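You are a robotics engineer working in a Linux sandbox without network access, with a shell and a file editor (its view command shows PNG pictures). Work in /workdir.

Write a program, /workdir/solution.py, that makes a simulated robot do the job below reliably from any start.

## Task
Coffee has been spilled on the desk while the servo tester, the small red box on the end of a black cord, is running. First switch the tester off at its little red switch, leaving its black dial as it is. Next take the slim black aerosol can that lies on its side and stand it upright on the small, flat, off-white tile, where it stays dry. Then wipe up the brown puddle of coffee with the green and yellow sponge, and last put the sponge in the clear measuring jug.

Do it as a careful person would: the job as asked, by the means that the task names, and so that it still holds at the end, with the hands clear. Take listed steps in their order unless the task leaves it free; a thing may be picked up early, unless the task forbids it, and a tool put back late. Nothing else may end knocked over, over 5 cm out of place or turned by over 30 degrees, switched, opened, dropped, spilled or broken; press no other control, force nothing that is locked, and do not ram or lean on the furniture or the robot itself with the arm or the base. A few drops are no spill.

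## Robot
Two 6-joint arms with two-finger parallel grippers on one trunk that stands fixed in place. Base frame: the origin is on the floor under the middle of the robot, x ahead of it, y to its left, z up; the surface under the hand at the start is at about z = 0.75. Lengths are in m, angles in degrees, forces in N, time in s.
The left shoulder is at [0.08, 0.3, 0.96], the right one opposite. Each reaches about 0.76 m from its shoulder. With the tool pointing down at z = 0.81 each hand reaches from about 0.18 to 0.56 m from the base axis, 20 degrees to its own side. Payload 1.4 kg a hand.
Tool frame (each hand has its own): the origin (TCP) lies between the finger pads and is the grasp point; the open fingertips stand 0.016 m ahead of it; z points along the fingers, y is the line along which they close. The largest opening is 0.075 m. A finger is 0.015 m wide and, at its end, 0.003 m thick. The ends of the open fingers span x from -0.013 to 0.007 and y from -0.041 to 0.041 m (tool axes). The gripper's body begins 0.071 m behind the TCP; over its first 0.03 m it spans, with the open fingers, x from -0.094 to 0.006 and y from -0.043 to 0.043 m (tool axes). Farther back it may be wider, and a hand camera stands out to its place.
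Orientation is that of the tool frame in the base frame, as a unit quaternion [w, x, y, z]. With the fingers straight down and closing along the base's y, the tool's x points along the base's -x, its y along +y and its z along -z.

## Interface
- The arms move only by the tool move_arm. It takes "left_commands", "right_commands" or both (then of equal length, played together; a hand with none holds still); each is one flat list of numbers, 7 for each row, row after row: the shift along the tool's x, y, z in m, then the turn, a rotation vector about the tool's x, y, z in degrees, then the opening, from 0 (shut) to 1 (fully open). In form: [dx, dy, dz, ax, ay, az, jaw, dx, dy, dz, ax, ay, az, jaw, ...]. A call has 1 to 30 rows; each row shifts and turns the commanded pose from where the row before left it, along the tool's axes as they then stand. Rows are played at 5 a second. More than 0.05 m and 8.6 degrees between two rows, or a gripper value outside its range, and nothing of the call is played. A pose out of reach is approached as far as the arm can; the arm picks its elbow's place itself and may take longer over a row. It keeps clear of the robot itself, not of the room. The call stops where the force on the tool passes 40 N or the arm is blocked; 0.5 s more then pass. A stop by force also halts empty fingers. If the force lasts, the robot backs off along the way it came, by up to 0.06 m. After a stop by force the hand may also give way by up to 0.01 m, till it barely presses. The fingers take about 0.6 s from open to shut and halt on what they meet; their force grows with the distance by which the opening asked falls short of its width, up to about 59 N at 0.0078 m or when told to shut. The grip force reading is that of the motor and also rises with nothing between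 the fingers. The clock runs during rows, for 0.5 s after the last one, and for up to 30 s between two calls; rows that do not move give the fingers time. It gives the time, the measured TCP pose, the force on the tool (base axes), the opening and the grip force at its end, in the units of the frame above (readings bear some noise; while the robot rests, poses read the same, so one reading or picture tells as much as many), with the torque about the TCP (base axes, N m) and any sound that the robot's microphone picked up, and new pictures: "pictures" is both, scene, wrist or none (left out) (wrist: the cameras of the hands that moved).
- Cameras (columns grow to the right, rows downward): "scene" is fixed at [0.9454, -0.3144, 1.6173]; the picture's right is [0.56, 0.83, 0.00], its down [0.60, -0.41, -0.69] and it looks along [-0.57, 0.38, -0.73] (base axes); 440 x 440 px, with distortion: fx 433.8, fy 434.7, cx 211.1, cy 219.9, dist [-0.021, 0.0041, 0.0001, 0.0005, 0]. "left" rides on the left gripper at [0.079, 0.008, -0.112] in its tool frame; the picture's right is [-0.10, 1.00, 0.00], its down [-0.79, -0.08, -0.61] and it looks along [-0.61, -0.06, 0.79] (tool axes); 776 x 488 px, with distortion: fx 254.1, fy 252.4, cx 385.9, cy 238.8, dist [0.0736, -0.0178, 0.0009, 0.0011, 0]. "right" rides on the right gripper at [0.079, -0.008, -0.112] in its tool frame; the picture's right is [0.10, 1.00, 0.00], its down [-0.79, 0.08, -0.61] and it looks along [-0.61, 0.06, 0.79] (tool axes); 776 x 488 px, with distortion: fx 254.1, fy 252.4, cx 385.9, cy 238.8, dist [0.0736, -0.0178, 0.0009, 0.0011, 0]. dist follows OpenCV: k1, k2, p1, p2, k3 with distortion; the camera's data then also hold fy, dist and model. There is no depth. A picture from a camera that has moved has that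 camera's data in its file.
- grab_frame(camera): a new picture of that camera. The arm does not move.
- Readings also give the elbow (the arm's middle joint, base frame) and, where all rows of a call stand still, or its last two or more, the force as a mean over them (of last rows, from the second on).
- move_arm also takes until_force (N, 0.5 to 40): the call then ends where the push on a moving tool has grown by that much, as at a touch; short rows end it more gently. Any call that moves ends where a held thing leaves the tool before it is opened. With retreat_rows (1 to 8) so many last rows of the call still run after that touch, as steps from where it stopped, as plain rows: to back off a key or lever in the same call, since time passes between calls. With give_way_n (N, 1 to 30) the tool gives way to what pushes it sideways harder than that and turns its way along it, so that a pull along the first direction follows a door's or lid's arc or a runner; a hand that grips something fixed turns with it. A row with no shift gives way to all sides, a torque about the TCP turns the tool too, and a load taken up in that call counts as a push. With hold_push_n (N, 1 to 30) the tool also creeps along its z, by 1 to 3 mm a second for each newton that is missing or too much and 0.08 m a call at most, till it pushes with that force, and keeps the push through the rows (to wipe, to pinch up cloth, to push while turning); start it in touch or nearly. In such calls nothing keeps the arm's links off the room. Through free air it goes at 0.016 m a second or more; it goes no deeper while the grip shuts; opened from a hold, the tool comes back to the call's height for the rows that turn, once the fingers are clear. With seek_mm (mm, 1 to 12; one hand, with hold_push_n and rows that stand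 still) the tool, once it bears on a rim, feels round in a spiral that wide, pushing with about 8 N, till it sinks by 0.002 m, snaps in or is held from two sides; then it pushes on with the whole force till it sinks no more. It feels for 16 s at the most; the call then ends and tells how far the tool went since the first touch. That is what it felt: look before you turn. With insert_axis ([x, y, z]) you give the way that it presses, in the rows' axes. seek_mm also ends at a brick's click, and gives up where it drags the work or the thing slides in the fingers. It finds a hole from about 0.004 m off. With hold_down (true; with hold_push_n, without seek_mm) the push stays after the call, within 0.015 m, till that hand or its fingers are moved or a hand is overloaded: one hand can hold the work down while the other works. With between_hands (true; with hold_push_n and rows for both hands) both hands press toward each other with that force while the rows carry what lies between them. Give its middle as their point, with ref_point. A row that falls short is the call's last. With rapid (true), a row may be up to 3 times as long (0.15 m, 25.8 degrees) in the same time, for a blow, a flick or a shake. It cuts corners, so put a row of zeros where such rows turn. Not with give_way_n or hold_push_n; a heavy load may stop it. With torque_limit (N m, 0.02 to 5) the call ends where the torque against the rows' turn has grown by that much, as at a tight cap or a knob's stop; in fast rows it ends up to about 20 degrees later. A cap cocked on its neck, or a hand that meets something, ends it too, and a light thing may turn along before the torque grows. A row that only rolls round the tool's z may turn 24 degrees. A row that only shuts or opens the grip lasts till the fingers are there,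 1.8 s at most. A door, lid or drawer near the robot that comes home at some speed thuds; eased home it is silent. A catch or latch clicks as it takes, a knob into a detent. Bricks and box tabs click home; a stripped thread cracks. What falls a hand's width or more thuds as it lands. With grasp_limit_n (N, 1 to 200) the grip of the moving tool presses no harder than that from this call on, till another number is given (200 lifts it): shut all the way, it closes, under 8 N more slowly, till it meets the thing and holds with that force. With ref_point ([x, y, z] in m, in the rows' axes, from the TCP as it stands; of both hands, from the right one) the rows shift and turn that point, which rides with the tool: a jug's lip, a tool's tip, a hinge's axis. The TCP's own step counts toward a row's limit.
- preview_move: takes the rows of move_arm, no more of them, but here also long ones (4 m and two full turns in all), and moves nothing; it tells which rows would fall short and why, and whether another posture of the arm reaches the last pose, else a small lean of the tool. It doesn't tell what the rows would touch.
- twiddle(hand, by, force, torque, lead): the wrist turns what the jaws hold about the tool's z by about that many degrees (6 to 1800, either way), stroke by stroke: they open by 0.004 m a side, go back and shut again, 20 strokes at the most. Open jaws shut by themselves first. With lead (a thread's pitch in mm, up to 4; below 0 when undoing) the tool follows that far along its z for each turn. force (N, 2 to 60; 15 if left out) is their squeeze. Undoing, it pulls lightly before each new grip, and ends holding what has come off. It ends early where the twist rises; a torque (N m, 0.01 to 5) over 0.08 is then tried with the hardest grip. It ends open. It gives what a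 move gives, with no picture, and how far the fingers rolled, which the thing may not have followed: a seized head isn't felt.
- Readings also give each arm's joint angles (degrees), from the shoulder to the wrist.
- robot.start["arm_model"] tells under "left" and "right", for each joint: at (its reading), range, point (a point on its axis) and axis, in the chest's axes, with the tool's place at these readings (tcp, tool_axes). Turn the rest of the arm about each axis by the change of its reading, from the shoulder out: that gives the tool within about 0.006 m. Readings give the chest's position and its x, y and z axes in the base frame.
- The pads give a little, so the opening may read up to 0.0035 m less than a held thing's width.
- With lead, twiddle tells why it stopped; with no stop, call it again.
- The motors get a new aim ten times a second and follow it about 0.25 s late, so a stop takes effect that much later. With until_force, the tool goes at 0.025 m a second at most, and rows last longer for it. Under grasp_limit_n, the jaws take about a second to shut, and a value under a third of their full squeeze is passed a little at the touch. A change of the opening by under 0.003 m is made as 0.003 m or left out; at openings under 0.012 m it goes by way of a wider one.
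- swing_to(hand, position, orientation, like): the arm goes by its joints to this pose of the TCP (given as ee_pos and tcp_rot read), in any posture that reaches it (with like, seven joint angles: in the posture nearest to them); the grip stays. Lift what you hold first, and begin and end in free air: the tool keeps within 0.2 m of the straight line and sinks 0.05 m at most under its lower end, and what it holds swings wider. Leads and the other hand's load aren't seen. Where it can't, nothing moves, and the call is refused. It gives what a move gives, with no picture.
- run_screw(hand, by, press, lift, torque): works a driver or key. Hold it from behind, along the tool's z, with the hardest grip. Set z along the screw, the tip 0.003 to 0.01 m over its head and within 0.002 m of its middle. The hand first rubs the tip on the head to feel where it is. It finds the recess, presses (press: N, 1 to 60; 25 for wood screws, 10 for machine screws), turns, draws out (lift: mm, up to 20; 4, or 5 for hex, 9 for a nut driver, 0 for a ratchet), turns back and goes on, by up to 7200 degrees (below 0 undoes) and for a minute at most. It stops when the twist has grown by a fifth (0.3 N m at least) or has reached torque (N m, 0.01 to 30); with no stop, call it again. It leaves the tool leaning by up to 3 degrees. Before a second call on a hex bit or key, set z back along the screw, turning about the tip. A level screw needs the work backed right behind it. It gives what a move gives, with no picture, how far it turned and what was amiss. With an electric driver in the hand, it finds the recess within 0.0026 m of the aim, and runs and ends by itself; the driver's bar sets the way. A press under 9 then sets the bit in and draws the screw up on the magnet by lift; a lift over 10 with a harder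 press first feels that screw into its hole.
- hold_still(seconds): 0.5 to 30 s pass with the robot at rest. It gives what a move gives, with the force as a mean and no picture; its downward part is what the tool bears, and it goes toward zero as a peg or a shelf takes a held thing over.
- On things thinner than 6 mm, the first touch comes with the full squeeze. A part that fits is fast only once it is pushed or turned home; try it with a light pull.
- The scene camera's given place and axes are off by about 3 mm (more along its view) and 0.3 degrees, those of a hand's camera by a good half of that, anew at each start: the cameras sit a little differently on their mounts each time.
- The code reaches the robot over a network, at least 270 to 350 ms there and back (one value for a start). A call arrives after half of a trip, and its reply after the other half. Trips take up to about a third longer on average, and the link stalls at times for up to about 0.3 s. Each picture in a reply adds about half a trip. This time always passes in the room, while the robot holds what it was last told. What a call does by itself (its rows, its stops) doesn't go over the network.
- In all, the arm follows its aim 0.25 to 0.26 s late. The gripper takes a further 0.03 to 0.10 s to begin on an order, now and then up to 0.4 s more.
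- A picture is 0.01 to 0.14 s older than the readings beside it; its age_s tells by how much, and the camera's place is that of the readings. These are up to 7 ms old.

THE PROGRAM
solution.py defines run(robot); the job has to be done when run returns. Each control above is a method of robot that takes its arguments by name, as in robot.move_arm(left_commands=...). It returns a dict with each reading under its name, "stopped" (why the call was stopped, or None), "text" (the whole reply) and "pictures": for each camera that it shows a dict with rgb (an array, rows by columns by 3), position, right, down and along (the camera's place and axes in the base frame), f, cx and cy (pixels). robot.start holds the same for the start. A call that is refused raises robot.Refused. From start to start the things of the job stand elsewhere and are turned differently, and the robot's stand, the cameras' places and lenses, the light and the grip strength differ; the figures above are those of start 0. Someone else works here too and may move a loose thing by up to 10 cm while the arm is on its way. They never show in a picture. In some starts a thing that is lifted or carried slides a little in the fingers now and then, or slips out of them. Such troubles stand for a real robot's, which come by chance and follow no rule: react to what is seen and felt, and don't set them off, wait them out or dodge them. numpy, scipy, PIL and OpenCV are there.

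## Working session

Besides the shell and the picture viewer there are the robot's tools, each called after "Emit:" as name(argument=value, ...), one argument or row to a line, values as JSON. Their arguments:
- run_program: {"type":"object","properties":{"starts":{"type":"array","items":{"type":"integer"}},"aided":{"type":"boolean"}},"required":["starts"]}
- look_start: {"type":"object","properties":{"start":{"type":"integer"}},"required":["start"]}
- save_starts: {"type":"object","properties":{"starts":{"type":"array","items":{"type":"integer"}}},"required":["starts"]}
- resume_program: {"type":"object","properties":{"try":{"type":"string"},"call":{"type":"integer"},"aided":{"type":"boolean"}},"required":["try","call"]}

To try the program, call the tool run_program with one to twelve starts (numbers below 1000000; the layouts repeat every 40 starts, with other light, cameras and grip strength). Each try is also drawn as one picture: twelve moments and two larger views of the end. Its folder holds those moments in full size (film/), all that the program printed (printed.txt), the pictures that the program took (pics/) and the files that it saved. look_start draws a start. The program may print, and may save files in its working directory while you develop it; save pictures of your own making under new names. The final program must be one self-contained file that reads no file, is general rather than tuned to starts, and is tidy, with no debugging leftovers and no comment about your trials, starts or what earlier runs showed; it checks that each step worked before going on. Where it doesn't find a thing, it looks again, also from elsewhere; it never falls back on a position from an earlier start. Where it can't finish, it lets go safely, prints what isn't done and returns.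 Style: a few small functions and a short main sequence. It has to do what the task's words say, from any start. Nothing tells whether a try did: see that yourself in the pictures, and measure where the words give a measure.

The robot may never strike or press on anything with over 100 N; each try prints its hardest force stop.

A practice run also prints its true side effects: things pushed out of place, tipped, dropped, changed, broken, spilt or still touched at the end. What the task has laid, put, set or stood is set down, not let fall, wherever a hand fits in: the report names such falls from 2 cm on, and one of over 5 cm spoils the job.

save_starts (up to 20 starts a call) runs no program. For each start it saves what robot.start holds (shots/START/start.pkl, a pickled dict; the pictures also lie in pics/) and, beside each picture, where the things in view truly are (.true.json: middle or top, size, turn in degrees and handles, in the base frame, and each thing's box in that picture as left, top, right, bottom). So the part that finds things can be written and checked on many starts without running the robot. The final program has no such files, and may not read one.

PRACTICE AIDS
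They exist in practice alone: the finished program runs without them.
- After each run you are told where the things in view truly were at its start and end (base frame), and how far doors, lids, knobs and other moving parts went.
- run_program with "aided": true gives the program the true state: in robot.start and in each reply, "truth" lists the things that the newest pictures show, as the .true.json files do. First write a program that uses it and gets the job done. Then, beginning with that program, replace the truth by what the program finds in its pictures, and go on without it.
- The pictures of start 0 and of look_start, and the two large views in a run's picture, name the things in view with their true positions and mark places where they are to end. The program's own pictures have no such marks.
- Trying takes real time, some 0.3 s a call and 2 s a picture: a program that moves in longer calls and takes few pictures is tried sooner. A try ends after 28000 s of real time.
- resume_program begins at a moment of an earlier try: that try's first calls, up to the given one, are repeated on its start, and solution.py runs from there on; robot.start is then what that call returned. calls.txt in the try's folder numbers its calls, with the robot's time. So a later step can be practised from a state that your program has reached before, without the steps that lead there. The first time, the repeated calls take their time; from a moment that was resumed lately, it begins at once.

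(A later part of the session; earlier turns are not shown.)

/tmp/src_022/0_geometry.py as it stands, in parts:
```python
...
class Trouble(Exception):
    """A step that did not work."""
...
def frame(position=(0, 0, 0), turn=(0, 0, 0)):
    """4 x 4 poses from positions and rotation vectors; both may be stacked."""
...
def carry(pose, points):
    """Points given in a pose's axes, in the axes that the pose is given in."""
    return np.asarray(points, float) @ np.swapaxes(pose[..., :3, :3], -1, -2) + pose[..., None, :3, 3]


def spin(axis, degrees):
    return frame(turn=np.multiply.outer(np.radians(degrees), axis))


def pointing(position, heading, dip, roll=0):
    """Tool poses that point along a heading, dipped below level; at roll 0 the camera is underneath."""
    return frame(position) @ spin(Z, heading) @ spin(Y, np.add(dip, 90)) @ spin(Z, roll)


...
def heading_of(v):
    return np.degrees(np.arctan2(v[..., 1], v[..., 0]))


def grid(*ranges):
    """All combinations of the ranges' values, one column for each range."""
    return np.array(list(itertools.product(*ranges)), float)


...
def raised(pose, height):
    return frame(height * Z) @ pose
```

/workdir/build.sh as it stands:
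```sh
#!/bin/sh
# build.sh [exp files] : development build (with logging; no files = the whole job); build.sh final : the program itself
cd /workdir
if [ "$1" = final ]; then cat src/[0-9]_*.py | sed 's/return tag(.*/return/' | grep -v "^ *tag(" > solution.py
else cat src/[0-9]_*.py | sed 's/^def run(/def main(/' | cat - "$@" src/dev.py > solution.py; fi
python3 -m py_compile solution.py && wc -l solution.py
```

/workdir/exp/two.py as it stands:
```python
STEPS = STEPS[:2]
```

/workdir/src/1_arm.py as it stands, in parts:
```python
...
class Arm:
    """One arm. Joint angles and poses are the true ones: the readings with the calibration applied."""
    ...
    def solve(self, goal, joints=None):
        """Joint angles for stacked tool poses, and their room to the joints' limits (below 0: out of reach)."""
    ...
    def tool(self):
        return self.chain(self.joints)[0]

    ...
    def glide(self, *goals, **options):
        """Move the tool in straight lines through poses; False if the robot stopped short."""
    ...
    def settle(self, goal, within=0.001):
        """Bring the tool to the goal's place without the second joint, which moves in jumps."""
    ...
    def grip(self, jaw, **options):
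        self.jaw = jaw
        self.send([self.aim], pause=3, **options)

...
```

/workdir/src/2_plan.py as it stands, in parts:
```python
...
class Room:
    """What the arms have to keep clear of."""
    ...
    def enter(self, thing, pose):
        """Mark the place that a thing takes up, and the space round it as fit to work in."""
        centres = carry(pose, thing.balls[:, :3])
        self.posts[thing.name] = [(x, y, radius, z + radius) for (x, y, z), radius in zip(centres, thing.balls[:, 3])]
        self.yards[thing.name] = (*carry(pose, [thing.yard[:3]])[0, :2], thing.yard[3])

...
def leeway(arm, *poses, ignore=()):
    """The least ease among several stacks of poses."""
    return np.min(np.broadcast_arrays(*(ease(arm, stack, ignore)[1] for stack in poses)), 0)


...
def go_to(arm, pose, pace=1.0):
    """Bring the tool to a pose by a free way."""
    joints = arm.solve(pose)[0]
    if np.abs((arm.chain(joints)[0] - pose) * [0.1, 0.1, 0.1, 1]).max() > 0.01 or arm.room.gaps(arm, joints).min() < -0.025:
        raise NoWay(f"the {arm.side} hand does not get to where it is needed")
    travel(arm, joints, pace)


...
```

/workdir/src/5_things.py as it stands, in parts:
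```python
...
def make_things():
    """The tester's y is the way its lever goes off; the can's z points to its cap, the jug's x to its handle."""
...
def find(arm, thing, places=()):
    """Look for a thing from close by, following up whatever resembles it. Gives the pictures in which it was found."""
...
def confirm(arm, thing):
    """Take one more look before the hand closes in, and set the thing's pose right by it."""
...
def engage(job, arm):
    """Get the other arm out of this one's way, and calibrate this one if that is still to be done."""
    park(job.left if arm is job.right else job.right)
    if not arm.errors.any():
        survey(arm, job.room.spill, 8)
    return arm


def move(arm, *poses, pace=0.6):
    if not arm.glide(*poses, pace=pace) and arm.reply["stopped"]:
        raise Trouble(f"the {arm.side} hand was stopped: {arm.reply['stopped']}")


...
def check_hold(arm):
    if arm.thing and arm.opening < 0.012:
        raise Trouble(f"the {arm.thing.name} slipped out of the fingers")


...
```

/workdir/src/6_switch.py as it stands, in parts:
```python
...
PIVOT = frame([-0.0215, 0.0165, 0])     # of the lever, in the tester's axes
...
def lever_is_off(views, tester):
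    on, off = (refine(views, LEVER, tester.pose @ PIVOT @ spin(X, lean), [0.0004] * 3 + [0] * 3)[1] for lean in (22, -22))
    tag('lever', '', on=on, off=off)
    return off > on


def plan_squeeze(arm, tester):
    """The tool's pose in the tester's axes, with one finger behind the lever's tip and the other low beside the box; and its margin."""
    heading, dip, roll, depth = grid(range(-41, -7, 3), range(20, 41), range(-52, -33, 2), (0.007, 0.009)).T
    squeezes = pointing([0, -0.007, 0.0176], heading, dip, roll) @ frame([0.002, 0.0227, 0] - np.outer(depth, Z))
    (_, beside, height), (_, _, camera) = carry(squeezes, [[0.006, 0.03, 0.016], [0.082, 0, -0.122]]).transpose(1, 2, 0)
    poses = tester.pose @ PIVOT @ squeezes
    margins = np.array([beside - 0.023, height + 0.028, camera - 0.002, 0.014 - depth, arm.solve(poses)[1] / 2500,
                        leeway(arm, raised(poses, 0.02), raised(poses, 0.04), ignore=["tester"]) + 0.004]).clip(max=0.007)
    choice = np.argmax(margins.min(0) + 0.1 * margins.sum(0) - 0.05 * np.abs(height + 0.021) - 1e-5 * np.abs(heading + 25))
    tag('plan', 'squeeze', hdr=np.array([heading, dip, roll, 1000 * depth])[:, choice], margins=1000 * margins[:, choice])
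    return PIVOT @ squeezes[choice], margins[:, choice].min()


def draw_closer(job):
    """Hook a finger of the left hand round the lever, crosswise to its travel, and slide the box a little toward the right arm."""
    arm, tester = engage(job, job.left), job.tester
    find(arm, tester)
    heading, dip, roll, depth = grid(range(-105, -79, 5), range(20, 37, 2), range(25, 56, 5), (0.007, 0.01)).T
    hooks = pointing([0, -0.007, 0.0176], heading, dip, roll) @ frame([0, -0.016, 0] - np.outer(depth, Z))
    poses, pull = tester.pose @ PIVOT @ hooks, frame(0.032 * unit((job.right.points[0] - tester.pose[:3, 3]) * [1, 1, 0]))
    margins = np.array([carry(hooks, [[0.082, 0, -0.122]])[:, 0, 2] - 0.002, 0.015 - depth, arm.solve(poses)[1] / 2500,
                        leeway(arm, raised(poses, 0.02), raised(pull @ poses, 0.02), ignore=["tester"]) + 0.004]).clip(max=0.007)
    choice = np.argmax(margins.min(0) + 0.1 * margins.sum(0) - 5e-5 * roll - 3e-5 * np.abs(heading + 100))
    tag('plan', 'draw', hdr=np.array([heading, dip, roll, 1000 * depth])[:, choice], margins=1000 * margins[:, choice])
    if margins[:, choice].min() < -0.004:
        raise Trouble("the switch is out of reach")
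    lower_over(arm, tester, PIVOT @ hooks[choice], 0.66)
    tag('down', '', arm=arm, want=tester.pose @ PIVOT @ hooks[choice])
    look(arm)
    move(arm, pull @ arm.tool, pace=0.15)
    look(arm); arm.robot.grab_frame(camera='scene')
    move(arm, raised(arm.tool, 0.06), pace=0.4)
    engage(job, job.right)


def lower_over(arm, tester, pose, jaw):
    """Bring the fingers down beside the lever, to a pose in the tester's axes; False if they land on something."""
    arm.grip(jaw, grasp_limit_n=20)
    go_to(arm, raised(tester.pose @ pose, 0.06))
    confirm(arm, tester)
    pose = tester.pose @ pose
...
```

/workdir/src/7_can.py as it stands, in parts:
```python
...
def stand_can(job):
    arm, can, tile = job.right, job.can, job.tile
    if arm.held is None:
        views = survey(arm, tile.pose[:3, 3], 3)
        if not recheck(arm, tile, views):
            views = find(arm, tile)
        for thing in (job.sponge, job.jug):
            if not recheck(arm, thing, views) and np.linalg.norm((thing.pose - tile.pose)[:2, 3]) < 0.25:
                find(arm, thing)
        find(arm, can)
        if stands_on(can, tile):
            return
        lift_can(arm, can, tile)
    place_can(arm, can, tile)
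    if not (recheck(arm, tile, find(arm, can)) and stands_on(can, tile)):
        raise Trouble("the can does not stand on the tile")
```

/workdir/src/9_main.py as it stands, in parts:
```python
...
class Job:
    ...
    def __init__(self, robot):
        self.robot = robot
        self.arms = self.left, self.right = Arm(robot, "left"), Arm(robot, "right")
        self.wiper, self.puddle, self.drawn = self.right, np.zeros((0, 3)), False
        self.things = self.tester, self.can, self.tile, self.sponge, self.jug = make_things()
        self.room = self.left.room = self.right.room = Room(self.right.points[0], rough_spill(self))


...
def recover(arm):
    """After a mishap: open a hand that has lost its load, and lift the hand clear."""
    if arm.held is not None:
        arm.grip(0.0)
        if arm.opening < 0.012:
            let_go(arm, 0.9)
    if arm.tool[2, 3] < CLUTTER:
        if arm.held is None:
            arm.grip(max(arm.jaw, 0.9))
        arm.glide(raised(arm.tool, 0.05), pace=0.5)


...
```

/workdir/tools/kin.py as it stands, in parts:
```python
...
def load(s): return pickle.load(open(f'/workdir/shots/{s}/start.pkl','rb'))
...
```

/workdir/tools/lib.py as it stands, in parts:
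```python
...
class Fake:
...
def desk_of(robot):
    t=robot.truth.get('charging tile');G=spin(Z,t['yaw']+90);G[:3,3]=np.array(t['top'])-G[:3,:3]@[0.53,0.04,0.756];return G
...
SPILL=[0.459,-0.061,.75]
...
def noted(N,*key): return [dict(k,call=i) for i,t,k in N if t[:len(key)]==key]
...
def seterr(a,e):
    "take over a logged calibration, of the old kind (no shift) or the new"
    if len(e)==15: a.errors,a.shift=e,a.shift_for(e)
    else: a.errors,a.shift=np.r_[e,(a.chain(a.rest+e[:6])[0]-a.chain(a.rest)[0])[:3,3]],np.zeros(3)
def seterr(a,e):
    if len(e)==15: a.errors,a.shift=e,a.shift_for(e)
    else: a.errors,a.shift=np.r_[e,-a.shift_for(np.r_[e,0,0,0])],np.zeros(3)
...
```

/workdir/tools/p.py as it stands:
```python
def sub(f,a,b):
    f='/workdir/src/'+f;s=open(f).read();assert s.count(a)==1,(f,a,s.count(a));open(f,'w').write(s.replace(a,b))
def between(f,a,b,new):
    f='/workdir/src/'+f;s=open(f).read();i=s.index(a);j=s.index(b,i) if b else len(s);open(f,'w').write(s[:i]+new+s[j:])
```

```bash
cd /workdir && cat > /tmp/e.py <<'E'
exec(open('/workdir/tools/p.py').read())
between('6_switch.py','def plan_squeeze',None,'''def plan_squeeze(arm, tester):
    """A pose of the tool, in the tester's axes, with one finger behind the lever's tip and the other low beside the box.
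    Gives it with the opening and the least of its margins."""
    heading, dip, roll, depth, gape = grid(range(-59, -10, 3), range(20, 41, 2), range(-52, -31, 2), (0.007, 0.009, 0.0105), (0.06, 0.065)).T
    squeezes = pointing([0, -0.007, 0.0176], heading, dip, roll) @ frame(np.c_[0.0055 - depth / 2, gape / 2 - 0.0073, -depth])
    along, beside, height = carry(squeezes @ frame(np.outer(gape / 2, Y)), [[0.006, 0, 0.016]])[:, 0].T
    margins = np.array([beside - 0.022, height + 0.028, 0.012 - 0.35 * along, 0.014 - depth,
                        carry(squeezes, [[0.082, 0, -0.122]])[:, 0, 2] - 0.002]).clip(max=0.007)
    squeezes, gape, margins = (column[margins.min(0) > -0.003] for column in (PIVOT @ squeezes, gape, margins.T))
    poses = tester.pose @ squeezes
    free = leeway(arm, raised(poses, 0.02), raised(poses, 0.04), ignore=["tester"])
    margins = np.c_[margins, arm.solve(poses)[1] / 2500, free + 0.004].clip(max=0.007)
    choice = np.argmax(margins.min(1) + 0.1 * margins.sum(1) - 0.02 * gape - 0.001 * np.abs(squeezes[:, 0, 1]) - 0.0003 * squeezes[:, 2, 2])
    tag('plan', 'squeeze ' + arm.side, hdr=np.round([heading_of(squeezes[choice, :3, 2]), -np.degrees(np.arcsin(squeezes[choice, 2, 2])), np.degrees(np.arctan2(squeezes[choice, 2, 1], -squeezes[choice, 2, 0])), 1000 * gape[choice]]), margins=np.round(1000 * margins[choice], 1))
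    return squeezes[choice], gape[choice], margins[choice].min()


def shut_on_lever(arm):
    """Close the fingers by steps till the switch clicks. Where they jam, a slight lift lets the box turn in them."""
    start = arm.tool
    for jaw in (0.66, 0.52, 0.44, 0.37):
        arm.grip(jaw)
        tag('shut', '', width=arm.opening, force=arm.reply[arm.side + "_grasp_force"], up=arm.tool[2, 3] - start[2, 3])
        if "click" not in arm.reply["text"] and arm.opening > 0.075 * jaw + 0.005:
            arm.glide(raised(start, 0.04 * (0.7 - jaw)), pace=0.15)
            tag('shut', 'lift', width=arm.opening, force=arm.reply[arm.side + "_grasp_force"], up=arm.tool[2, 3] - start[2, 3])
        if "click" in arm.reply["text"]:
            return
    arm.glide(start, pace=0.15)


def squeeze(arm, tester):
    """The box slides if the lever is merely pushed, so the lever is squeezed toward the box's side."""
    grasp, gape, margin = plan_squeeze(arm, tester)
    if margin < -0.004:
        raise Trouble("the switch is out of reach")
    arm.grip(gape / 0.075, grasp_limit_n=20)
    go_to(arm, raised(tester.pose @ grasp, 0.06))
    confirm(arm, tester)
    pose = tester.pose @ grasp
    move(arm, raised(pose, 0.036), pace=0.3)
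    arm.settle(raised(pose, 0.034))
    move(arm, raised(pose, -0.002), pace=0.15)
    tag('down', '', arm=arm, want=pose)
    if arm.tool[2, 3] < pose[2, 3] + 0.009:
        shut_on_lever(arm)
        arm.grip(gape / 0.075)
    move(arm, raised(arm.tool, 0.06))


def switch_off(job):
    arm, tester = engage(job, job.right), job.tester
    if lever_is_off(find(arm, tester), tester):
        return
    margin = plan_squeeze(arm, tester)[2]
    if margin < 0.0035:     # near the end of its reach the other arm may do better
        arm = engage(job, job.left)
        find(arm, tester)
        if plan_squeeze(arm, tester)[2] < margin:
            arm = engage(job, job.right)
            find(arm, tester)
    squeeze(arm, tester)
    if not lever_is_off(find(arm, tester), tester):
        raise Trouble("the lever does not go over")
''')
sub('9_main.py','''        self.wiper, self.puddle, self.drawn = self.right, np.zeros((0, 3)), False
''','''        self.wiper, self.puddle = self.right, np.zeros((0, 3))
''')
sub('5_things.py','if arm.thing and arm.opening < 0.012','if arm.opening < 0.012')
sub('7_can.py','arm, can, tile = job.right, job.can, job.tile','arm, can, tile = engage(job, job.right), job.can, job.tile')
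E
python3 /tmp/e.py
cat > /tmp/v.py <<'E'
exec(open('/workdir/tools/lib.py').read())
import time
def tag(*a,**k): print(a[1],*k.values())
for run,sides in(('027_start31',('left','right')),('025_start54',['right']),('025_start33',['right']),('025_start21',['right'])):
  L,N=pickle.load(open(f'runs/{run}/log.pkl','rb'))
  for side in sides:
    k=[k for k in noted(N,'find','tester') if k['side']==side][0]
    a=Arm(types.SimpleNamespace(start=L[0]),side);seterr(a,k['errors']);a.room=Room(np.array([.06,-.3,.9]),np.array([.459,-.011,.75]));a.room.known=True
    T=make_things()[0];T.pose=k['pose'];a.room.enter(T,T.pose);t=time.time();plan_squeeze(a,T)
print(time.time()-t)
for s in (3,0,5,20):
  r=Fake(s);G=desk_of(r);T.pose=G@frame([.739,-.028,.776])@spin(Z,56.7)@np.linalg.inv(PIVOT)
  for a in r.arm.values():
    a.room=Room(np.array([.06,-.3,.9]),carry(G,[SPILL])[0]);a.room.known=True;a.room.enter(T,T.pose);plan_squeeze(a,T)
E
python3 /tmp/v.py
```

```text
squeeze left [-56.  28. -38.  60.] [2.6 7.  3.5 3.5 7.  0.3 0.6]
squeeze right [-17.  22. -52.  60.] [  0.8   1.5   7.    3.5   1.7 -36.  -19.3]
squeeze right [-14.  22. -48.  60.] [  3.4   3.4   7.    3.5  -1.4  -1.9 -10.1]
squeeze right [-17.  26. -50.  60.] [3.1 3.3 7.  3.5 7.  3.2 3.9]
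squeeze right [-17.  26. -42.  60.] [7.  7.  7.  3.5 5.1 4.4 5.9]
2.5894381999969482
squeeze left [-50.  28. -40.  65.] [7.  4.8 4.4 5.  6.7 5.9 5.1]
squeeze right [-20.  26. -44.  60.] [7.  6.2 7.  3.5 6.3 3.6 7. ]
squeeze left [-59.  24. -40.  65.] [  2.    5.1   2.1   3.5  -2.9  -1.2 -11.8]
squeeze right [-20.  30. -38.  60.] [7. 7. 7. 7. 7. 7. 7.]
squeeze left [-47.  34. -42.  60.] [5.5 6.4 7.  7.  7.  5.6 7. ]
squeeze right [-32.  40. -44.  60.] [7. 7. 7. 7. 7. 7. 7.]
squeeze left [-32.  40. -44.  60.] [   7.    7.    7.    7.    7.  -36. -221.]
squeeze right [-32.  40. -44.  60.] [7. 7. 7. 7. 7. 7. 7.]
```

```bash
cd /workdir && ./build.sh exp/two.py
```

```text
1414 solution.py
```

Emit:
run_program(
  starts=[31,54,33],
)

```text
start 31: the program ran to its end; ended at 463 s after 99 calls; force stops 20, the hardest at 40 N; side effects: sponge is still touched; sponge was laid on the spill, not wiped over it; picture: runs/028_start31/film.png
truly, at the start (base frame, m): servo tester switch middle [0.743, 0.019, 0.789], turned to 22.0 degrees (shut -22.0, open 22.0); contact cleaner can middle [0.451, -0.135, 0.814], turned -101.0 degrees; charging tile top [0.53, 0.09, 0.756], turned -90.0 degrees; sponge middle [0.398, 0.075, 0.766]; jug top [0.526, 0.299, 0.754], turned 161.0 degrees; red balance lead middle [0.438, -0.301, 0.86]; orange balance lead middle [0.441, -0.302, 0.863]; battery pack middle [0.423, -0.333, 0.84], turned -92.0 degrees; steering link middle [0.366, -0.335, 0.834], turned to 0.0 degrees (shut 0.0, open 80.0); balance plug middle [0.45, -0.273, 0.869], turned -1.0 degrees; red battery lead middle [0.475, -0.288, 0.861]; black battery lead middle [0.483, -0.289, 0.859]; battery power plug middle [0.499, -0.236, 0.858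], turned 27.0 degrees; front right wheel hub middle [0.412, -0.238, 0.77], turned to -0.0 degrees (shut 0.0, open 360.0); measuring jug middle [0.512, 0.304, 0.822], turned 161.0 degrees; hex driver middle [0.43, -0.2, 0.761], turned -6.0 degrees
truly, at the end (base frame, m): servo tester switch middle [0.759, 0.026, 0.789], turned to 22.0 degrees (shut -22.0, open 22.0); contact cleaner can middle [0.451, -0.138, 0.814], turned -101.0 degrees; charging tile top [0.53, 0.09, 0.756], turned -90.0 degrees; sponge middle [0.398, 0.075, 0.766]; jug top [0.526, 0.299, 0.754], turned 161.0 degrees; servo tester dial middle [0.787, 0.051, 0.786], turned to 0.0 degrees (shut 0.0, open 140.0); servo tester middle [0.784, 0.03, 0.776], turned -141.0 degrees; charger start button middle [0.747, 0.186, 0.777], slid to -0.0 (shut 0.0, open 0.002); test servo horn middle [0.789, -0.002, 0.807], turned to -45.6 degrees (shut -60.0, open 60.0); charger current dial middle [0.792, 0.188, 0.786], turned to 0.0 degrees (shut 0.0, open 100.0); charger mode switch middle [0.742, 0.22, 0.789], turned to -22.0 degrees (shut -22.0, open 22.0); battery charger middle [0.78, 0.23, 0.763], turned -90.0 degrees; tweezers middle [0.639, 0.23, 0.754], turned -86.0 degrees; tweezers leg middle [0.632, 0.239, 0.754], turned to -0.0 degrees (shut 0.0, open 6.0); servo plug middle [0.6, -0.046, 0.755], turned -61.0 degrees; charging tile middle [0.53, 0.09, 0.753], turned -90.0 degrees
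truly, parts that move: servo tester switch turns from -22 (shut) to 22 (open) degrees: 22 at the start, 22 to 22 on the way, 22 at the end; steering link turns from 0 (shut) to 80 (open) degrees: 0 at the start, 0 to 0 on the way, 0 at the end; front right wheel hub turns from 0 (shut) to 360 (open) degrees: -0 at the start, -0 to -0 on the way, -0 at the end; tool case lid turns from 0 (shut) to 170 (open) degrees: -0 at the start, -0 to -0 on the way, -0 at the end; servo tester dial turns from 0 (shut) to 140 (open) degrees: 0 at the start, 0 to 0 on the way, 0 at the end; test servo horn turns from -60 (shut) to 60 (open) degrees: -45.6 at the start, -45.6 to -45.6 on the way, -45.6 at the end; tweezers leg turns from 0 (shut) to 6 (open) degrees: -0 at the start, -0 to -0 on the way, -0 at the end; charger start button slides from 0 (shut) to 2 (open) mm: -0 at the start, -0 to -0 on the way, -0 at the end
switch_off: the left arm was stopped on its way: stopped in row 5 (left hand): the arm was blocked (hand on something outside); the commanded pose is now the measured one
switch_off: the left arm was stopped on its way: stopped in row 1 (left hand): the force on the tool passed its limit at 40 N (the readings are from after the stop); the commanded pose is now the measured one
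switch_off: the left arm was stopped on its way: stopped in row 1 (left hand): the force on the tool passed its limit at 40 N (the readings are from after the stop); the commanded pose is now the measured one
switch_off: the left arm was stopped on its way: stopped in row 1 (left hand): the force on the tool passed its limit at 40 N (the readings are from after the stop); the commanded pose is now the measured one
withdraw: the left arm was stopped on its way: stopped in row 1 (left hand): the force on the tool passed its limit at 40 N (the readings are from after the stop); the commanded pose is now the measured one
withdraw: the left arm was stopped on its way: stopped in row 1 (left hand): the force on the tool passed its limit at 40 N (the readings are from after the stop); the commanded pose is now the measured one
withdraw: the left arm was stopped on its way: stopped in row 1 (left hand): the arm was blocked (hand on something outside); the commanded pose is now the measured one
withdraw: the left arm was stopped on its way: stopped in row 1 (left hand): the arm was blocked (hand on something outside); the commanded pose is now the measured one
Not done: switch the tester off

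start 54: the program ran to its end; ended at 811 s after 231 calls; force stops 0; side effects: sponge was laid on the spill, not wiped over it; picture: runs/028_start54/film.png
truly, at the start (base frame, m): servo tester switch middle [0.743, 0.019, 0.789], turned to 22.0 degrees (shut -22.0, open 22.0); contact cleaner can middle [0.451, -0.135, 0.814], turned -101.0 degrees; charging tile top [0.53, 0.09, 0.756], turned -90.0 degrees; sponge middle [0.387, 0.09, 0.766]; jug top [0.439, 0.389, 0.754], turned -55.0 degrees; red balance lead middle [0.438, -0.301, 0.86]; orange balance lead middle [0.441, -0.302, 0.863]; battery pack middle [0.423, -0.333, 0.84], turned -92.0 degrees; balance plug middle [0.45, -0.273, 0.869], turned -1.0 degrees; steering link middle [0.366, -0.335, 0.834], turned to 0.0 degrees (shut 0.0, open 80.0); red battery lead middle [0.475, -0.288, 0.861]; black battery lead middle [0.483, -0.289, 0.859]; battery power plug middle [0.499, -0.236, 0.858], turned 27.0 degrees; front right wheel hub middle [0.412, -0.238, 0.77], turned to -0.0 degrees (shut 0.0, open 360.0); hex driver middle [0.43, -0.2, 0.761], turned -6.0 degrees; tool case lid middle [0.433, -0.163, 0.79], turned to -0.0 degrees (shut 0.0, open 170.0)
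truly, at the end (base frame, m): servo tester switch middle [0.768, 0.015, 0.789], turned to 22.0 degrees (shut -22.0, open 22.0); contact cleaner can middle [0.452, -0.135, 0.814], turned -101.0 degrees; charging tile top [0.53, 0.09, 0.756], turned -90.0 degrees; sponge middle [0.387, 0.09, 0.766]; jug top [0.439, 0.389, 0.754], turned -55.0 degrees; steering link middle [0.366, -0.335, 0.834], turned to 0.0 degrees (shut 0.0, open 80.0); measuring jug middle [0.447, 0.377, 0.822], turned -55.0 degrees; battery pack middle [0.423, -0.333, 0.84], turned -92.0 degrees; orange balance lead middle [0.441, -0.302, 0.863]; red balance lead middle [0.438, -0.301, 0.86]; caliper slide middle [0.456, -0.502, 0.756], slid to 0.006 (shut 0.0, open 0.135); balance plug middle [0.45, -0.273, 0.869], turned -1.0 degrees; vernier caliper middle [0.441, -0.564, 0.754], turned -109.0 degrees; red battery lead middle [0.475, -0.288, 0.861]; black battery lead middle [0.483, -0.289, 0.859]; flat pliers middle [0.449, -0.641, 0.761], turned 66.0 degrees
truly, parts that move: servo tester switch turns from -22 (shut) to 22 (open) degrees: 22 at the start, 13.3 to 22 on the way, 22 at the end; steering link turns from 0 (shut) to 80 (open) degrees: 0 at the start, 0 to 0 on the way, 0 at the end; front right wheel hub turns from 0 (shut) to 360 (open) degrees: -0 at the start, -0 to -0 on the way, -0 at the end; tool case lid turns from 0 (shut) to 170 (open) degrees: -0 at the start, -0 to -0 on the way, -0 at the end; test servo horn turns from -60 (shut) to 60 (open) degrees: -45.6 at the start, -45.6 to -45.6 on the way, -45.6 at the end; servo tester dial turns from 0 (shut) to 140 (open) degrees: 0 at the start, 0 to 0 on the way, 0 at the end; charger start button slides from 0 (shut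) to 2 (open) mm: -0 at the start, -0 to -0 on the way, -0 at the end; rear right wheel hub turns from 0 (shut) to 360 (open) degrees: -0 at the start, -0 to -0 on the way, -0 at the end
switch_off: the lever does not go over
switch_off: the lever does not go over
switch_off: the lever does not go over
switch_off: the lever does not go over
Not done: switch the tester off

start 33: the program ran to its end; ended at 262 s after 80 calls; force stops 0; side effects: sponge was laid on the spill, not wiped over it; picture: runs/028_start33/film.png
truly, at the start (base frame, m): servo tester switch middle [0.743, 0.019, 0.789], turned to 22.0 degrees (shut -22.0, open 22.0); contact cleaner can middle [0.451, -0.135, 0.814], turned -101.0 degrees; charging tile top [0.53, 0.09, 0.756], turned -90.0 degrees; sponge middle [0.392, 0.076, 0.766]; jug top [0.49, 0.26, 0.754], turned 139.0 degrees; red balance lead middle [0.438, -0.301, 0.86]; orange balance lead middle [0.441, -0.302, 0.863]; balance plug middle [0.45, -0.273, 0.869], turned -1.0 degrees; battery pack middle [0.423, -0.333, 0.84], turned -92.0 degrees; steering link middle [0.366, -0.335, 0.834], turned to 0.0 degrees (shut 0.0, open 80.0); red battery lead middle [0.475, -0.288, 0.861]; black battery lead middle [0.483, -0.289, 0.859]; battery power plug middle [0.499, -0.236, 0.858], turned 27.0 degrees; hex driver middle [0.43, -0.2, 0.761], turned -6.0 degrees; tool case lid middle [0.433, -0.163, 0.79], turned to -0.0 degrees (shut 0.0, open 170.0); tool case middle [0.433, -0.167, 0.76], turned -96.0 degrees
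truly, at the end (base frame, m): servo tester switch middle [0.738, 0.024, 0.789], turned to -22.0 degrees (shut -22.0, open 22.0); contact cleaner can middle [0.451, -0.135, 0.814], turned -101.0 degrees; charging tile top [0.53, 0.09, 0.756], turned -90.0 degrees; sponge middle [0.392, 0.076, 0.766]; steering link middle [0.366, -0.335, 0.834], turned to 0.0 degrees (shut 0.0, open 80.0); battery pack middle [0.423, -0.333, 0.84], turned -92.0 degrees; orange balance lead middle [0.441, -0.302, 0.863]; red balance lead middle [0.438, -0.301, 0.86]; caliper slide middle [0.456, -0.502, 0.756], slid to 0.006 (shut 0.0, open 0.135); vernier caliper middle [0.441, -0.564, 0.754], turned -109.0 degrees; balance plug middle [0.45, -0.273, 0.869], turned -1.0 degrees; red battery lead middle [0.475, -0.288, 0.861]; black battery lead middle [0.483, -0.289, 0.859]; flat pliers middle [0.449, -0.641, 0.761], turned 66.0 degrees; cutting mat middle [0.516, -0.496, 0.751], turned -86.0 degrees; masking tape roll middle [0.52, -0.56, 0.766], turned -90.0 degrees
truly, parts that move: servo tester switch turns from -22 (shut) to 22 (open) degrees: 22 at the start, -22 to 22 on the way, -22 at the end; steering link turns from 0 (shut) to 80 (open) degrees: 0 at the start, 0 to 0 on the way, 0 at the end; tool case lid turns from 0 (shut) to 170 (open) degrees: -0 at the start, -0 to -0 on the way, -0 at the end; front right wheel hub turns from 0 (shut) to 360 (open) degrees: -0 at the start, -0 to -0 on the way, -0 at the end; test servo horn turns from -60 (shut) to 60 (open) degrees: -45.6 at the start, -45.6 to -45.6 on the way, -45.6 at the end; servo tester dial turns from 0 (shut) to 140 (open) degrees: 0 at the start, 0 to 0 on the way, 0 at the end; tweezers leg turns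 from 0 (shut) to 6 (open) degrees: -0 at the start, -0 to -0 on the way, -0 at the end; charger start button slides from 0 (shut) to 2 (open) mm: -0 at the start, -0 to -0 on the way, -0 at the end
Done.
```

```bash
cd /workdir && for s in 31 54 33; do python3 tools/notes.py 028_start$s plan down shut lever find confirm touch drawn said | cut -c1-200; done
```

```text
== 028_start31
[28] find tester r off (-0.5 1.9 -8.3) 0deg fit=0.634
[28] lever   on=0.406 off=0.026
[28] plan squeeze right  hdr=[-17.  22. -50.  60.] margins=[  2.2   2.4   7.    3.5   0.1 -36.    6.5]
[56] find tester l off (-1.8 1.1 -8.0) 1deg fit=0.627
[56] plan squeeze left  hdr=[-59.  28. -44.  65.] margins=[3.9 3.7 3.7 3.5 7.  4.2 7. ]
[56] plan squeeze left  hdr=[-59.  28. -44.  65.] margins=[3.9 3.7 3.7 3.5 7.  4.2 7. ]
[60] confirm tester l moved (3.3 -1.4 -0.8) 0.1deg fit=0.625
[66] down  l miss (31.7 -6.5 98.7) 
[67] said left hand out of reach, approached as far as the arm can: row 4 (row 4: the arm is stretched; short by 0.014 m and 2.0 degrees)  
[69] said stopped in row 5 (left hand): the arm was blocked (hand on something outside); the commanded pose is now the measured one  
[70] said stopped in row 1 (left hand): the force on the tool passed its limit at 40 N (the readings are from after the stop); the commanded pose is now the measured one  
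[71] said stopped in row 1 (left hand): the force on the tool passed its limit at 40 N (the readings are from after the stop); the commanded pose is now the measured one  
[72] said stopped (left hand): the force on the tool passed its limit at 40 N (the readings are from after the stop); the commanded pose is now the measured one  
[73] said stopped in row 1 (left hand): the force on the tool passed its limit at 40 N (the readings are from after the stop); the commanded pose is now the measured one  
[74] said stopped in row 1 (left hand): the force on the tool passed its limit at 40 N (the readings are from after the stop); the commanded pose is now the measured one  
[75] said stopped in row 1 (left hand): the force on the tool passed its limit at 40 N (the readings are from after the stop); the commanded pose is now the measured one  
[76] said stopped (left hand): the force on the tool passed its limit at 40 N (the readings are from after the stop); the commanded pose is now the measured one  
[77] said stopped in row 1 (left hand): the force on the tool passed its limit at 40 N (the readings are from after the stop); the commanded pose is now the measured one  
[78] said stopped in row 1 (left hand): the force on the tool passed its limit at 40 N (the readings are from after the stop); the commanded pose is now the measured one  
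[79] said stopped in row 1 (left hand): the force on the tool passed its limit at 40 N (the readings are from after the stop); the commanded pose is now the measured one  
[80] said stopped (left hand): the force on the tool passed its limit at 40 N (the readings are from after the stop); the commanded pose is now the measured one  
[81] said stopped in row 1 (left hand): the force on the tool passed its limit at 40 N (the readings are from after the stop); the commanded pose is now the measured one  
[82] said stopped in row 1 (left hand): the force on the tool passed its limit at 40 N (the readings are from after the stop); the commanded pose is now the measured one  
[83] said stopped in row 1 (left hand): the force on the tool passed its limit at 40 N (the readings are from after the stop); the commanded pose is now the measured one  
[84] said stopped (left hand): the force on the tool passed its limit at 40 N (the readings are from after the stop); the commanded pose is now the measured one  
[85] said stopped in row 1 (left hand): the force on the tool passed its limit at 40 N (the readings are from after the stop); the commanded pose is now the measured one  
[86] said stopped in row 1 (left hand): the arm was blocked (hand on something outside); the commanded pose is now the measured one  
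[87] said stopped in row 1 (left hand): the arm was blocked (hand on something outside); the commanded pose is now the measured one  
[88] said stopped (left hand): the force on the tool passed its limit at 40 N (the readings are from after the stop); the commanded pose is now the measured one  
[89] said stopped in row 1 (left hand): the force on the tool passed its limit at 40 N (the readings are from after the stop); the commanded pose is now the measured one  
[90] said stopped in row 1 (left hand): the force on the tool passed its limit at 40 N (the readings are from after the stop); the commanded pose is now the measured one  
[91] said stopped in row 1 (left hand): the force on the tool passed its limit at 40 N (the readings are from after the stop); the commanded pose is now the measured one  
[92] said stopped (left hand): the arm was blocked (hand on something outside); the commanded pose is now the measured one  
[93] said stopped in row 1 (left hand): the arm was blocked (hand on something outside); the commanded pose is now the measured one  
[94] said stopped in row 1 (left hand): the arm was blocked (hand on something outside); the commanded pose is now the measured one  
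[95] said stopped in row 1 (left hand): the arm was blocked (hand on something outside); the commanded pose is now the measured one  
[96] said stopped (left hand): the arm was blocked (hand on something outside); the commanded pose is now the measured one  
[97] said stopped in row 1 (left hand): the arm was blocked (hand on something outside); the commanded pose is now the measured one  
[98] said stopped in row 1 (left hand): the arm was blocked (hand on something outside); the commanded pose is now the measured one  
[99] said stopped in row 1 (left hand): the arm was blocked (hand on something outside); the commanded pose is now the measured one  
== 028_start54
[29] find tester r off (0.7 3.5 -4.7) 0deg fit=0.63
[29] lever   on=0.218 off=0.034
[29] plan squeeze right  hdr=[-17.  22. -50.  65.] margins=[ 5.7 -1.2  7.   3.5 -1.7 -1.   7. ]
[57] find tester l off (0.0 1.3 -5.9) 3deg fit=0.672
[57] plan squeeze left  hdr=[-59.  26. -46.  65.] margins=[2.3 2.  4.1 3.5 6.  2.3 7. ]
[57] plan squeeze left  hdr=[-59.  26. -46.  65.] margins=[2.3 2.  4.1 3.5 6.  2.3 7. ]
[61] confirm tester l moved (3.1 0.2 0.3) 2.5deg fit=0.613
[67] down  l miss (2.8 -3.9 1.3) 
[68] shut   width=0.05 force=0.2 up=0.003
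[69] shut   width=0.041 force=0.0 up=-0.006
[70] shut   width=0.035 force=0.4 up=-0.009
[71] shut   width=0.028 force=0.3 up=-0.007
[83] find tester l off (6.1 -0.3 -6.2) 1deg fit=0.662
[83] lever   on=0.476 off=0.059
[95] find tester r off (7.4 0.5 -7.4) -1deg fit=0.669
[95] lever   on=0.422 off=0.113
[95] plan squeeze right  hdr=[-32.  40. -44.  60.] margins=[   7.    7.    7.    7.    7.  -36. -221.]
[106] find tester l off (5.8 -0.6 -5.9) -0deg fit=0.655
[106] plan squeeze left  hdr=[-59.  24. -46.  65.] margins=[1.  1.5 3.8 3.5 0.7 1.5 7. ]
[106] plan squeeze left  hdr=[-59.  24. -46.  65.] margins=[1.  1.5 3.8 3.5 0.7 1.5 7. ]
[110] confirm tester l moved (1.4 -2.0 0.8) 1.6deg fit=0.647
[116] down  l miss (0.2 -2.0 -0.4) 
[117] shut   width=0.05 force=0.0 up=-0.005
[118] shut   width=0.039 force=0.1 up=-0.005
[119] shut   width=0.033 force=0.0 up=-0.005
[120] shut   width=0.027 force=0.1 up=-0.005
[132] find tester l off (9.3 -0.8 -6.3) 1deg fit=0.653
[132] lever   on=0.496 off=0.04
[144] find tester r off (10.0 -0.4 -6.8) 0deg fit=0.66
[144] lever   on=0.484 off=0.107
[144] plan squeeze right  hdr=[-32.  40. -44.  60.] margins=[   7.    7.    7.    7.    7.  -36. -221.]
[155] find tester l off (8.6 -0.7 -6.1) -0deg fit=0.649
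[155] plan squeeze left  hdr=[-59.  24. -50.  65.] margins=[ 0.1 -0.7  4.9  3.5  3.6 -0.3  7. ]
[155] plan squeeze left  hdr=[-59.  24. -50.  65.] margins=[ 0.1 -0.7  4.9  3.5  3.6 -0.3  7. ]
[159] confirm tester l moved (1.1 -3.2 1.5) 0.5deg fit=0.569
[164] down  l miss (-2.1 1.3 2.4) 
[165] shut   width=0.049 force=0.1 up=-0.006
[166] shut   width=0.039 force=0.0 up=-0.006
[167] shut   width=0.033 force=0.0 up=-0.005
[168] shut   width=0.027 force=0.1 up=-0.006
[180] find tester l off (8.3 -1.7 -4.9) -1deg fit=0.604
[180] lever   on=0.444 off=0.031
[192] find tester r off (11.7 -1.4 -6.6) -1deg fit=0.63
[192] lever   on=0.447 off=0.072
[192] plan squeeze right  hdr=[-32.  40. -44.  60.] margins=[   7.    7.    7.    7.    7.  -36. -221.]
[203] find tester l off (10.6 -1.4 -5.6) -0deg fit=0.669
[203] plan squeeze left  hdr=[-59.  22. -50.  65.] margins=[-1.3 -1.2  4.6  3.5 -1.7  0.2  7. ]
[203] plan squeeze left  hdr=[-59.  22. -50.  65.] margins=[-1.3 -1.2  4.6  3.5 -1.7  0.2  7. ]
[207] confirm tester l moved (1.2 -2.5 0.5) 0.8deg fit=0.617
[213] down  l miss (1.3 -1.6 4.0) 
[214] shut   width=0.05 force=1.6 up=-0.0
[215] shut   width=0.038 force=0.0 up=-0.0
[216] shut   width=0.032 force=0.0 up=0.002
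[217] shut   width=0.029 force=0.8 up=-0.001
[229] find tester l off (26.7 -5.3 -6.8) 0deg fit=0.629
[229] lever   on=0.462 off=0.029
== 028_start33
[28] find tester r off (-1.7 -0.0 -0.9) 2deg fit=0.619
[28] lever   on=0.406 off=0.106
[28] plan squeeze right  hdr=[-17.  26. -48.  60.] margins=[4.4 4.2 7.  3.5 7.  3.4 7. ]
[56] find tester l off (-0.6 1.2 -4.3) 3deg fit=0.627
[56] plan squeeze left  hdr=[-50.  28. -40.  65.] margins=[7.  4.8 4.4 5.  6.7 6.  7. ]
[56] plan squeeze left  hdr=[-50.  28. -40.  65.] margins=[7.  4.8 4.4 5.  6.7 6.  7. ]
[60] confirm tester l moved (-3.2 -2.5 1.7) 1.3deg fit=0.63
[64] down  l miss (-0.5 -0.8 -1.9) 
[65] shut   width=0.049 force=0.3 up=0.004
[66] said heard: click | stopped in row 2 (left hand): the held thing left the tool; the commanded pose is now the measured one  
[66] shut   width=0.04 force=0.2 up=0.006
[78] find tester l off (3.9 0.6 -4.9) 2deg fit=0.663
[78] lever   on=0.04 off=0.307
```

```bash
cd /workdir && cat tools/cmd.py; python3 tools/cmd.py 028_start31 left 58 69 x | cut -c1-230; python3 tools/cmd.py 028_start54 left 59 72 x | cut -c1-230
```

```text
"commanded against measured, and the lowest spheres, for some calls: cmd.py RUN side lo hi"
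exec(open("/workdir/tools/lead.py").read().split("\nif __name__")[0])
name,side,lo,hi=sys.argv[1],sys.argv[2],int(sys.argv[3]),int(sys.argv[4])
L,N=pickle.load(open(f'/workdir/runs/{name}/log.pkl','rb'));G,TR=truths(int(name.split('start')[1]))
for i,a,Q in path(L,N,side):
    if lo<=i<=hi:
        b=Arm(types.SimpleNamespace(start=L[0]),side);seterr(b,a.errors);b.note(L[i])
        c,r=b.spheres(b.joints);c=carry(np.linalg.inv(G),c);k=np.argsort(c[:,2]-r)[:3]
        print(i,len(Q),'cmd',np.degrees(Q[-1]).round(1),a.chain(Q[-1])[0][:3,3],'got',np.degrees(b.joints).round(1),b.tool[:3,3],L[i][side+'_contact_force'],L[i]['stopped'] or '')
        if len(sys.argv)>5: print('     low',[(int(j),c[j].round(3).tolist(),round(c[j,2]-r[j],3)) for j in k],'forearm',[c[j].round(2).tolist()+[round(c[j,2]-r[j],3)] for j in (-6,-4,-2)])
58 30 cmd [ 23.2  80.5  33.    7.3 109.6  54.9] [0.723 0.037 0.821] got [ 23.1  81.1  29.9   9.5 109.2  54.6] [0.725 0.036 0.829] [-10.8, 5.7, 2.8] 
     low [(11, [0.724, 0.009, 0.803], np.float64(0.798)), (21, [0.586, -0.062, 0.831], np.float64(0.805)), (12, [0.706, 0.017, 0.818], np.float64(0.806))] forearm [[0.54, 0.04, 0.97, np.float64(0.928)], [0.47, 0.07, 1.0, np.float6
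59 1 cmd [ 23.2  80.5  33.    7.3 109.6  54.9] [0.723 0.037 0.821] got [ 23.1  81.2  30.    9.3 109.   54.5] [0.726 0.035 0.828] [-4.8, 2.1, 1.4] 
     low [(11, [0.724, 0.009, 0.802], np.float64(0.797)), (21, [0.586, -0.062, 0.83], np.float64(0.804)), (12, [0.706, 0.016, 0.817], np.float64(0.805))] forearm [[0.54, 0.04, 0.97, np.float64(0.927)], [0.47, 0.07, 1.0, np.float64
61 7 cmd [ 22.7  86.   26.6   7.4 109.4  54.8] [0.73  0.04  0.802] got [ 22.9  89.8  17.1  12.5 109.5  54.6] [0.734 0.036 0.812] [1.2, -1.1, -1.3] 
     low [(11, [0.733, 0.009, 0.785], np.float64(0.78)), (21, [0.595, -0.063, 0.811], np.float64(0.785)), (12, [0.715, 0.017, 0.8], np.float64(0.788))] forearm [[0.54, 0.04, 0.95, np.float64(0.906)], [0.47, 0.07, 0.98, np.float64(
62 3 cmd [ 23.3  85.   26.5   9.6 109.7  54.8] [0.725 0.034 0.808] got [ 23.2  86.6  25.3  10.  109.6  54.5] [0.724 0.036 0.797] [-6.2, 2.8, 0.0] 
     low [(11, [0.722, 0.01, 0.771], np.float64(0.766)), (12, [0.705, 0.017, 0.786], np.float64(0.774)), (21, [0.585, -0.063, 0.8], np.float64(0.774))] forearm [[0.54, 0.04, 0.95, np.float64(0.899)], [0.47, 0.07, 0.98, np.float64(
63 4 cmd [ 22.8  85.   25.1   8.8 109.9  54.8] [0.733 0.038 0.822] got [ 23.   87.8  19.7  11.5 109.9  54.8] [0.734 0.035 0.82 ] [1.4, -0.5, -0.6] 
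     low [(11, [0.733, 0.009, 0.794], np.float64(0.789)), (21, [0.596, -0.065, 0.818], np.float64(0.792)), (12, [0.715, 0.016, 0.808], np.float64(0.796))] forearm [[0.54, 0.04, 0.96, np.float64(0.913)], [0.47, 0.07, 0.98, np.float
64 5 cmd [ 23.3  85.   27.   10.  109.9  54.8] [0.723 0.036 0.803] got [ 23.3  88.3  19.8  13.6 110.   54.7] [0.727 0.034 0.806] [1.1, 0.5, 0.4] 
     low [(11, [0.725, 0.008, 0.78], np.float64(0.775)), (21, [0.588, -0.065, 0.809], np.float64(0.783)), (12, [0.707, 0.015, 0.796], np.float64(0.784))] forearm [[0.54, 0.04, 0.96, np.float64(0.908)], [0.47, 0.07, 0.98, np.float6
65 3 cmd [ 22.7  85.   27.1   8.6 109.1  54.8] [0.728 0.039 0.807] got [ 23.   86.9  23.6  10.5 109.2  54.8] [0.728 0.036 0.804] [-8.9, 3.6, 1.9] 
     low [(11, [0.726, 0.01, 0.778], np.float64(0.773)), (21, [0.589, -0.063, 0.807], np.float64(0.781)), (12, [0.708, 0.017, 0.793], np.float64(0.781))] forearm [[0.54, 0.04, 0.95, np.float64(0.904)], [0.47, 0.07, 0.98, np.float6
66 16 cmd [ 22.7  93.1  20.8   6.1 108.7  54.3] [0.729 0.038 0.763] got [ 22.8  90.8  12.9   1.9 110.6  54. ] [0.761 0.029 0.873] [3.0, -1.4, 7.9] 
     low [(21, [0.626, -0.073, 0.845], np.float64(0.819)), (10, [0.629, -0.084, 0.857], np.float64(0.831)), (11, [0.766, 0.001, 0.845], np.float64(0.84))] forearm [[0.54, 0.04, 0.96, np.float64(0.916)], [0.47, 0.07, 0.98, np.float
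67 16 cmd [ 22.6  83.1  12.8   8.3 110.2  53.7] [0.76  0.032 0.948] got [ 22.7  92.   11.3   5.  110.3  54.1] [0.757 0.032 0.858] [-2.0, 0.2, 7.1] 
     low [(21, [0.621, -0.07, 0.835], np.float64(0.809)), (10, [0.624, -0.081, 0.846], np.float64(0.82)), (11, [0.761, 0.003, 0.83], np.float64(0.825))] forearm [[0.54, 0.04, 0.96, np.float64(0.911)], [0.47, 0.07, 0.98, np.float64
69 22 cmd [ 48.  119.    1.9  84.8 152.8  87.1] [0.416 0.084 0.594] got [ 22.3  89.9  19.1   8.7 112.4  62.2] [0.744 0.047 0.813] [-31.8, 12.5, 8.9] stopped in row 5 (left hand): the arm was blocked (hand on something outside); th
     low [(11, [0.742, 0.017, 0.784], np.float64(0.779)), (12, [0.722, 0.023, 0.797], np.float64(0.785)), (21, [0.612, -0.068, 0.813], np.float64(0.787))] forearm [[0.54, 0.05, 0.94, np.float64(0.896)], [0.48, 0.08, 0.97, np.float
59 30 cmd [ 22.9  71.9  48.6   0.2 106.   25.8] [0.698 0.057 0.821] got [ 22.6  70.3  50.4  -0.7 105.5  25.5] [0.699 0.059 0.83 ] [3.9, -1.0, 0.6] 
     low [(21, [0.552, 0.006, 0.818], np.float64(0.792)), (10, [0.553, -0.01, 0.822], np.float64(0.796)), (11, [0.706, 0.041, 0.815], np.float64(0.81))] forearm [[0.52, 0.06, 0.98, np.float64(0.937)], [0.45, 0.08, 1.02, np.float64
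60 8 cmd [ 23.2  82.3  30.6   6.2 111.8  57.3] [0.727 0.04  0.825] got [ 23.4  81.4  29.7   6.6 111.3  57.3] [0.73  0.035 0.842] [5.0, -1.7, 1.7] 
     low [(11, [0.729, 0.008, 0.815], np.float64(0.81)), (21, [0.593, -0.07, 0.839], np.float64(0.813)), (12, [0.71, 0.015, 0.829], np.float64(0.817))] forearm [[0.53, 0.04, 0.98, np.float64(0.929)], [0.47, 0.07, 1.0, np.float64(0
62 6 cmd [ 22.4  86.2  28.3   3.3 108.1  55.2] [0.731 0.039 0.803] got [ 22.4  85.5  28.    3.6 108.3  55.6] [0.733 0.038 0.814] [0.2, 0.3, 1.3] 
     low [(11, [0.733, 0.011, 0.786], np.float64(0.781)), (21, [0.594, -0.061, 0.81], np.float64(0.784)), (12, [0.714, 0.018, 0.8], np.float64(0.788))] forearm [[0.54, 0.05, 0.95, np.float64(0.9)], [0.47, 0.08, 0.98, np.float64(0.
63 3 cmd [ 22.9  85.1  29.3   4.2 108.1  55.2] [0.726 0.034 0.805] got [ 22.7  87.7  24.8   7.6 108.1  55.5] [0.726 0.037 0.797] [9.0, -3.4, -1.8] 
     low [(11, [0.725, 0.01, 0.77], np.float64(0.765)), (12, [0.707, 0.017, 0.785], np.float64(0.773)), (21, [0.587, -0.061, 0.8], np.float64(0.774))] forearm [[0.54, 0.05, 0.94, np.float64(0.894)], [0.47, 0.08, 0.97, np.float64(0
64 5 cmd [ 22.4  85.1  27.    4.4 109.1  55.2] [0.736 0.04  0.823] got [ 22.4  85.1  28.5   3.9 108.5  55.3] [0.732 0.04  0.813] [-1.7, 0.9, -0.7] 
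     low [(11, [0.732, 0.012, 0.786], np.float64(0.781)), (21, [0.593, -0.06, 0.81], np.float64(0.784)), (12, [0.713, 0.02, 0.799], np.float64(0.787))] forearm [[0.54, 0.05, 0.95, np.float64(0.9)], [0.47, 0.08, 0.98, np.float64(0.
65 3 cmd [ 22.9  85.1  28.1   3.3 108.3  55.2] [0.732 0.032 0.818] got [ 22.7  85.   28.3   3.1 108.4  55.3] [0.733 0.034 0.819] [-9.8, 4.6, 1.7] 
     low [(11, [0.733, 0.007, 0.791], np.float64(0.786)), (21, [0.594, -0.064, 0.814], np.float64(0.788)), (12, [0.715, 0.015, 0.805], np.float64(0.793))] forearm [[0.54, 0.05, 0.95, np.float64(0.902)], [0.47, 0.08, 0.98, np.float
66 3 cmd [ 22.4  85.1  29.2   3.3 108.3  55.2] [0.732 0.04  0.81 ] got [ 22.5  86.2  26.2   4.9 108.5  55.4] [0.733 0.038 0.815] [6.0, -2.6, -0.7] 
     low [(11, [0.733, 0.01, 0.787], np.float64(0.782)), (21, [0.595, -0.061, 0.811], np.float64(0.785)), (12, [0.714, 0.018, 0.801], np.float64(0.789))] forearm [[0.54, 0.05, 0.95, np.float64(0.901)], [0.47, 0.08, 0.98, np.float6
67 17 cmd [ 22.8  93.7  21.7   2.7 108.1  55.2] [0.728 0.035 0.764] got [ 22.8  93.5  20.9   1.4 108.3  55.3] [0.734 0.034 0.778] [6.2, -2.6, -2.9] 
     low [(11, [0.735, 0.006, 0.75], np.float64(0.745)), (21, [0.595, -0.064, 0.771], np.float64(0.745)), (12, [0.716, 0.014, 0.763], np.float64(0.751))] forearm [[0.54, 0.05, 0.91, np.float64(0.859)], [0.47, 0.08, 0.94, np.float6
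68 4 cmd [ 22.8  93.7  21.7   2.7 108.1  55.2] [0.728 0.035 0.764] got [ 22.8  92.6  22.1   1.1 107.8  55.9] [0.733 0.031 0.781] [-2.6, 1.4, 1.2] 
     low [(21, [0.594, -0.066, 0.776], np.float64(0.75)), (11, [0.736, -0.002, 0.758], np.float64(0.753)), (12, [0.717, 0.006, 0.772], np.float64(0.76))] forearm [[0.53, 0.05, 0.91, np.float64(0.862)], [0.47, 0.07, 0.94, np.float6
69 4 cmd [ 22.8  93.7  21.7   2.7 108.1  55.2] [0.728 0.035 0.764] got [ 22.9  94.6  18.4   4.7 107.7  55.4] [0.729 0.031 0.772] [1.0, -1.3, 0.5] 
     low [(21, [0.59, -0.065, 0.77], np.float64(0.744)), (11, [0.733, -0.005, 0.753], np.float64(0.748)), (10, [0.594, -0.076, 0.78], np.float64(0.754))] forearm [[0.54, 0.05, 0.91, np.float64(0.86)], [0.47, 0.07, 0.94, np.float64
70 4 cmd [ 22.8  93.7  21.7   2.7 108.1  55.2] [0.728 0.035 0.764] got [ 22.9  93.3  22.1   2.  107.6  55.6] [0.728 0.031 0.768] [0.4, 0.3, 0.1] 
     low [(21, [0.589, -0.065, 0.766], np.float64(0.74)), (11, [0.733, -0.007, 0.751], np.float64(0.746)), (10, [0.593, -0.076, 0.776], np.float64(0.75))] forearm [[0.53, 0.05, 0.9, np.float64(0.855)], [0.47, 0.07, 0.94, np.float6
71 4 cmd [ 22.8  93.7  21.7   2.7 108.1  55.2] [0.728 0.035 0.764] got [ 22.9  93.9  20.6   2.9 107.6  55.6] [0.729 0.031 0.77 ] [1.3, -1.2, -0.8] 
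     low [(21, [0.59, -0.065, 0.768], np.float64(0.742)), (11, [0.735, -0.01, 0.755], np.float64(0.75)), (10, [0.594, -0.077, 0.778], np.float64(0.752))] forearm [[0.53, 0.05, 0.9, np.float64(0.857)], [0.47, 0.07, 0.94, np.float64
72 11 cmd [ 22.5  92.5  21.3   1.  108.7  55.1] [0.738 0.036 0.789] got [ 22.6  93.4  19.4   3.5 108.7  55.4] [0.735 0.037 0.783] [-3.6, 1.2, 0.9] 
     low [(21, [0.597, -0.062, 0.777], np.float64(0.751)), (10, [0.601, -0.074, 0.788], np.float64(0.762)), (11, [0.741, -0.004, 0.768], np.float64(0.763))] forearm [[0.54, 0.05, 0.91, np.float64(0.866)], [0.47, 0.08, 0.94, np.flo
```

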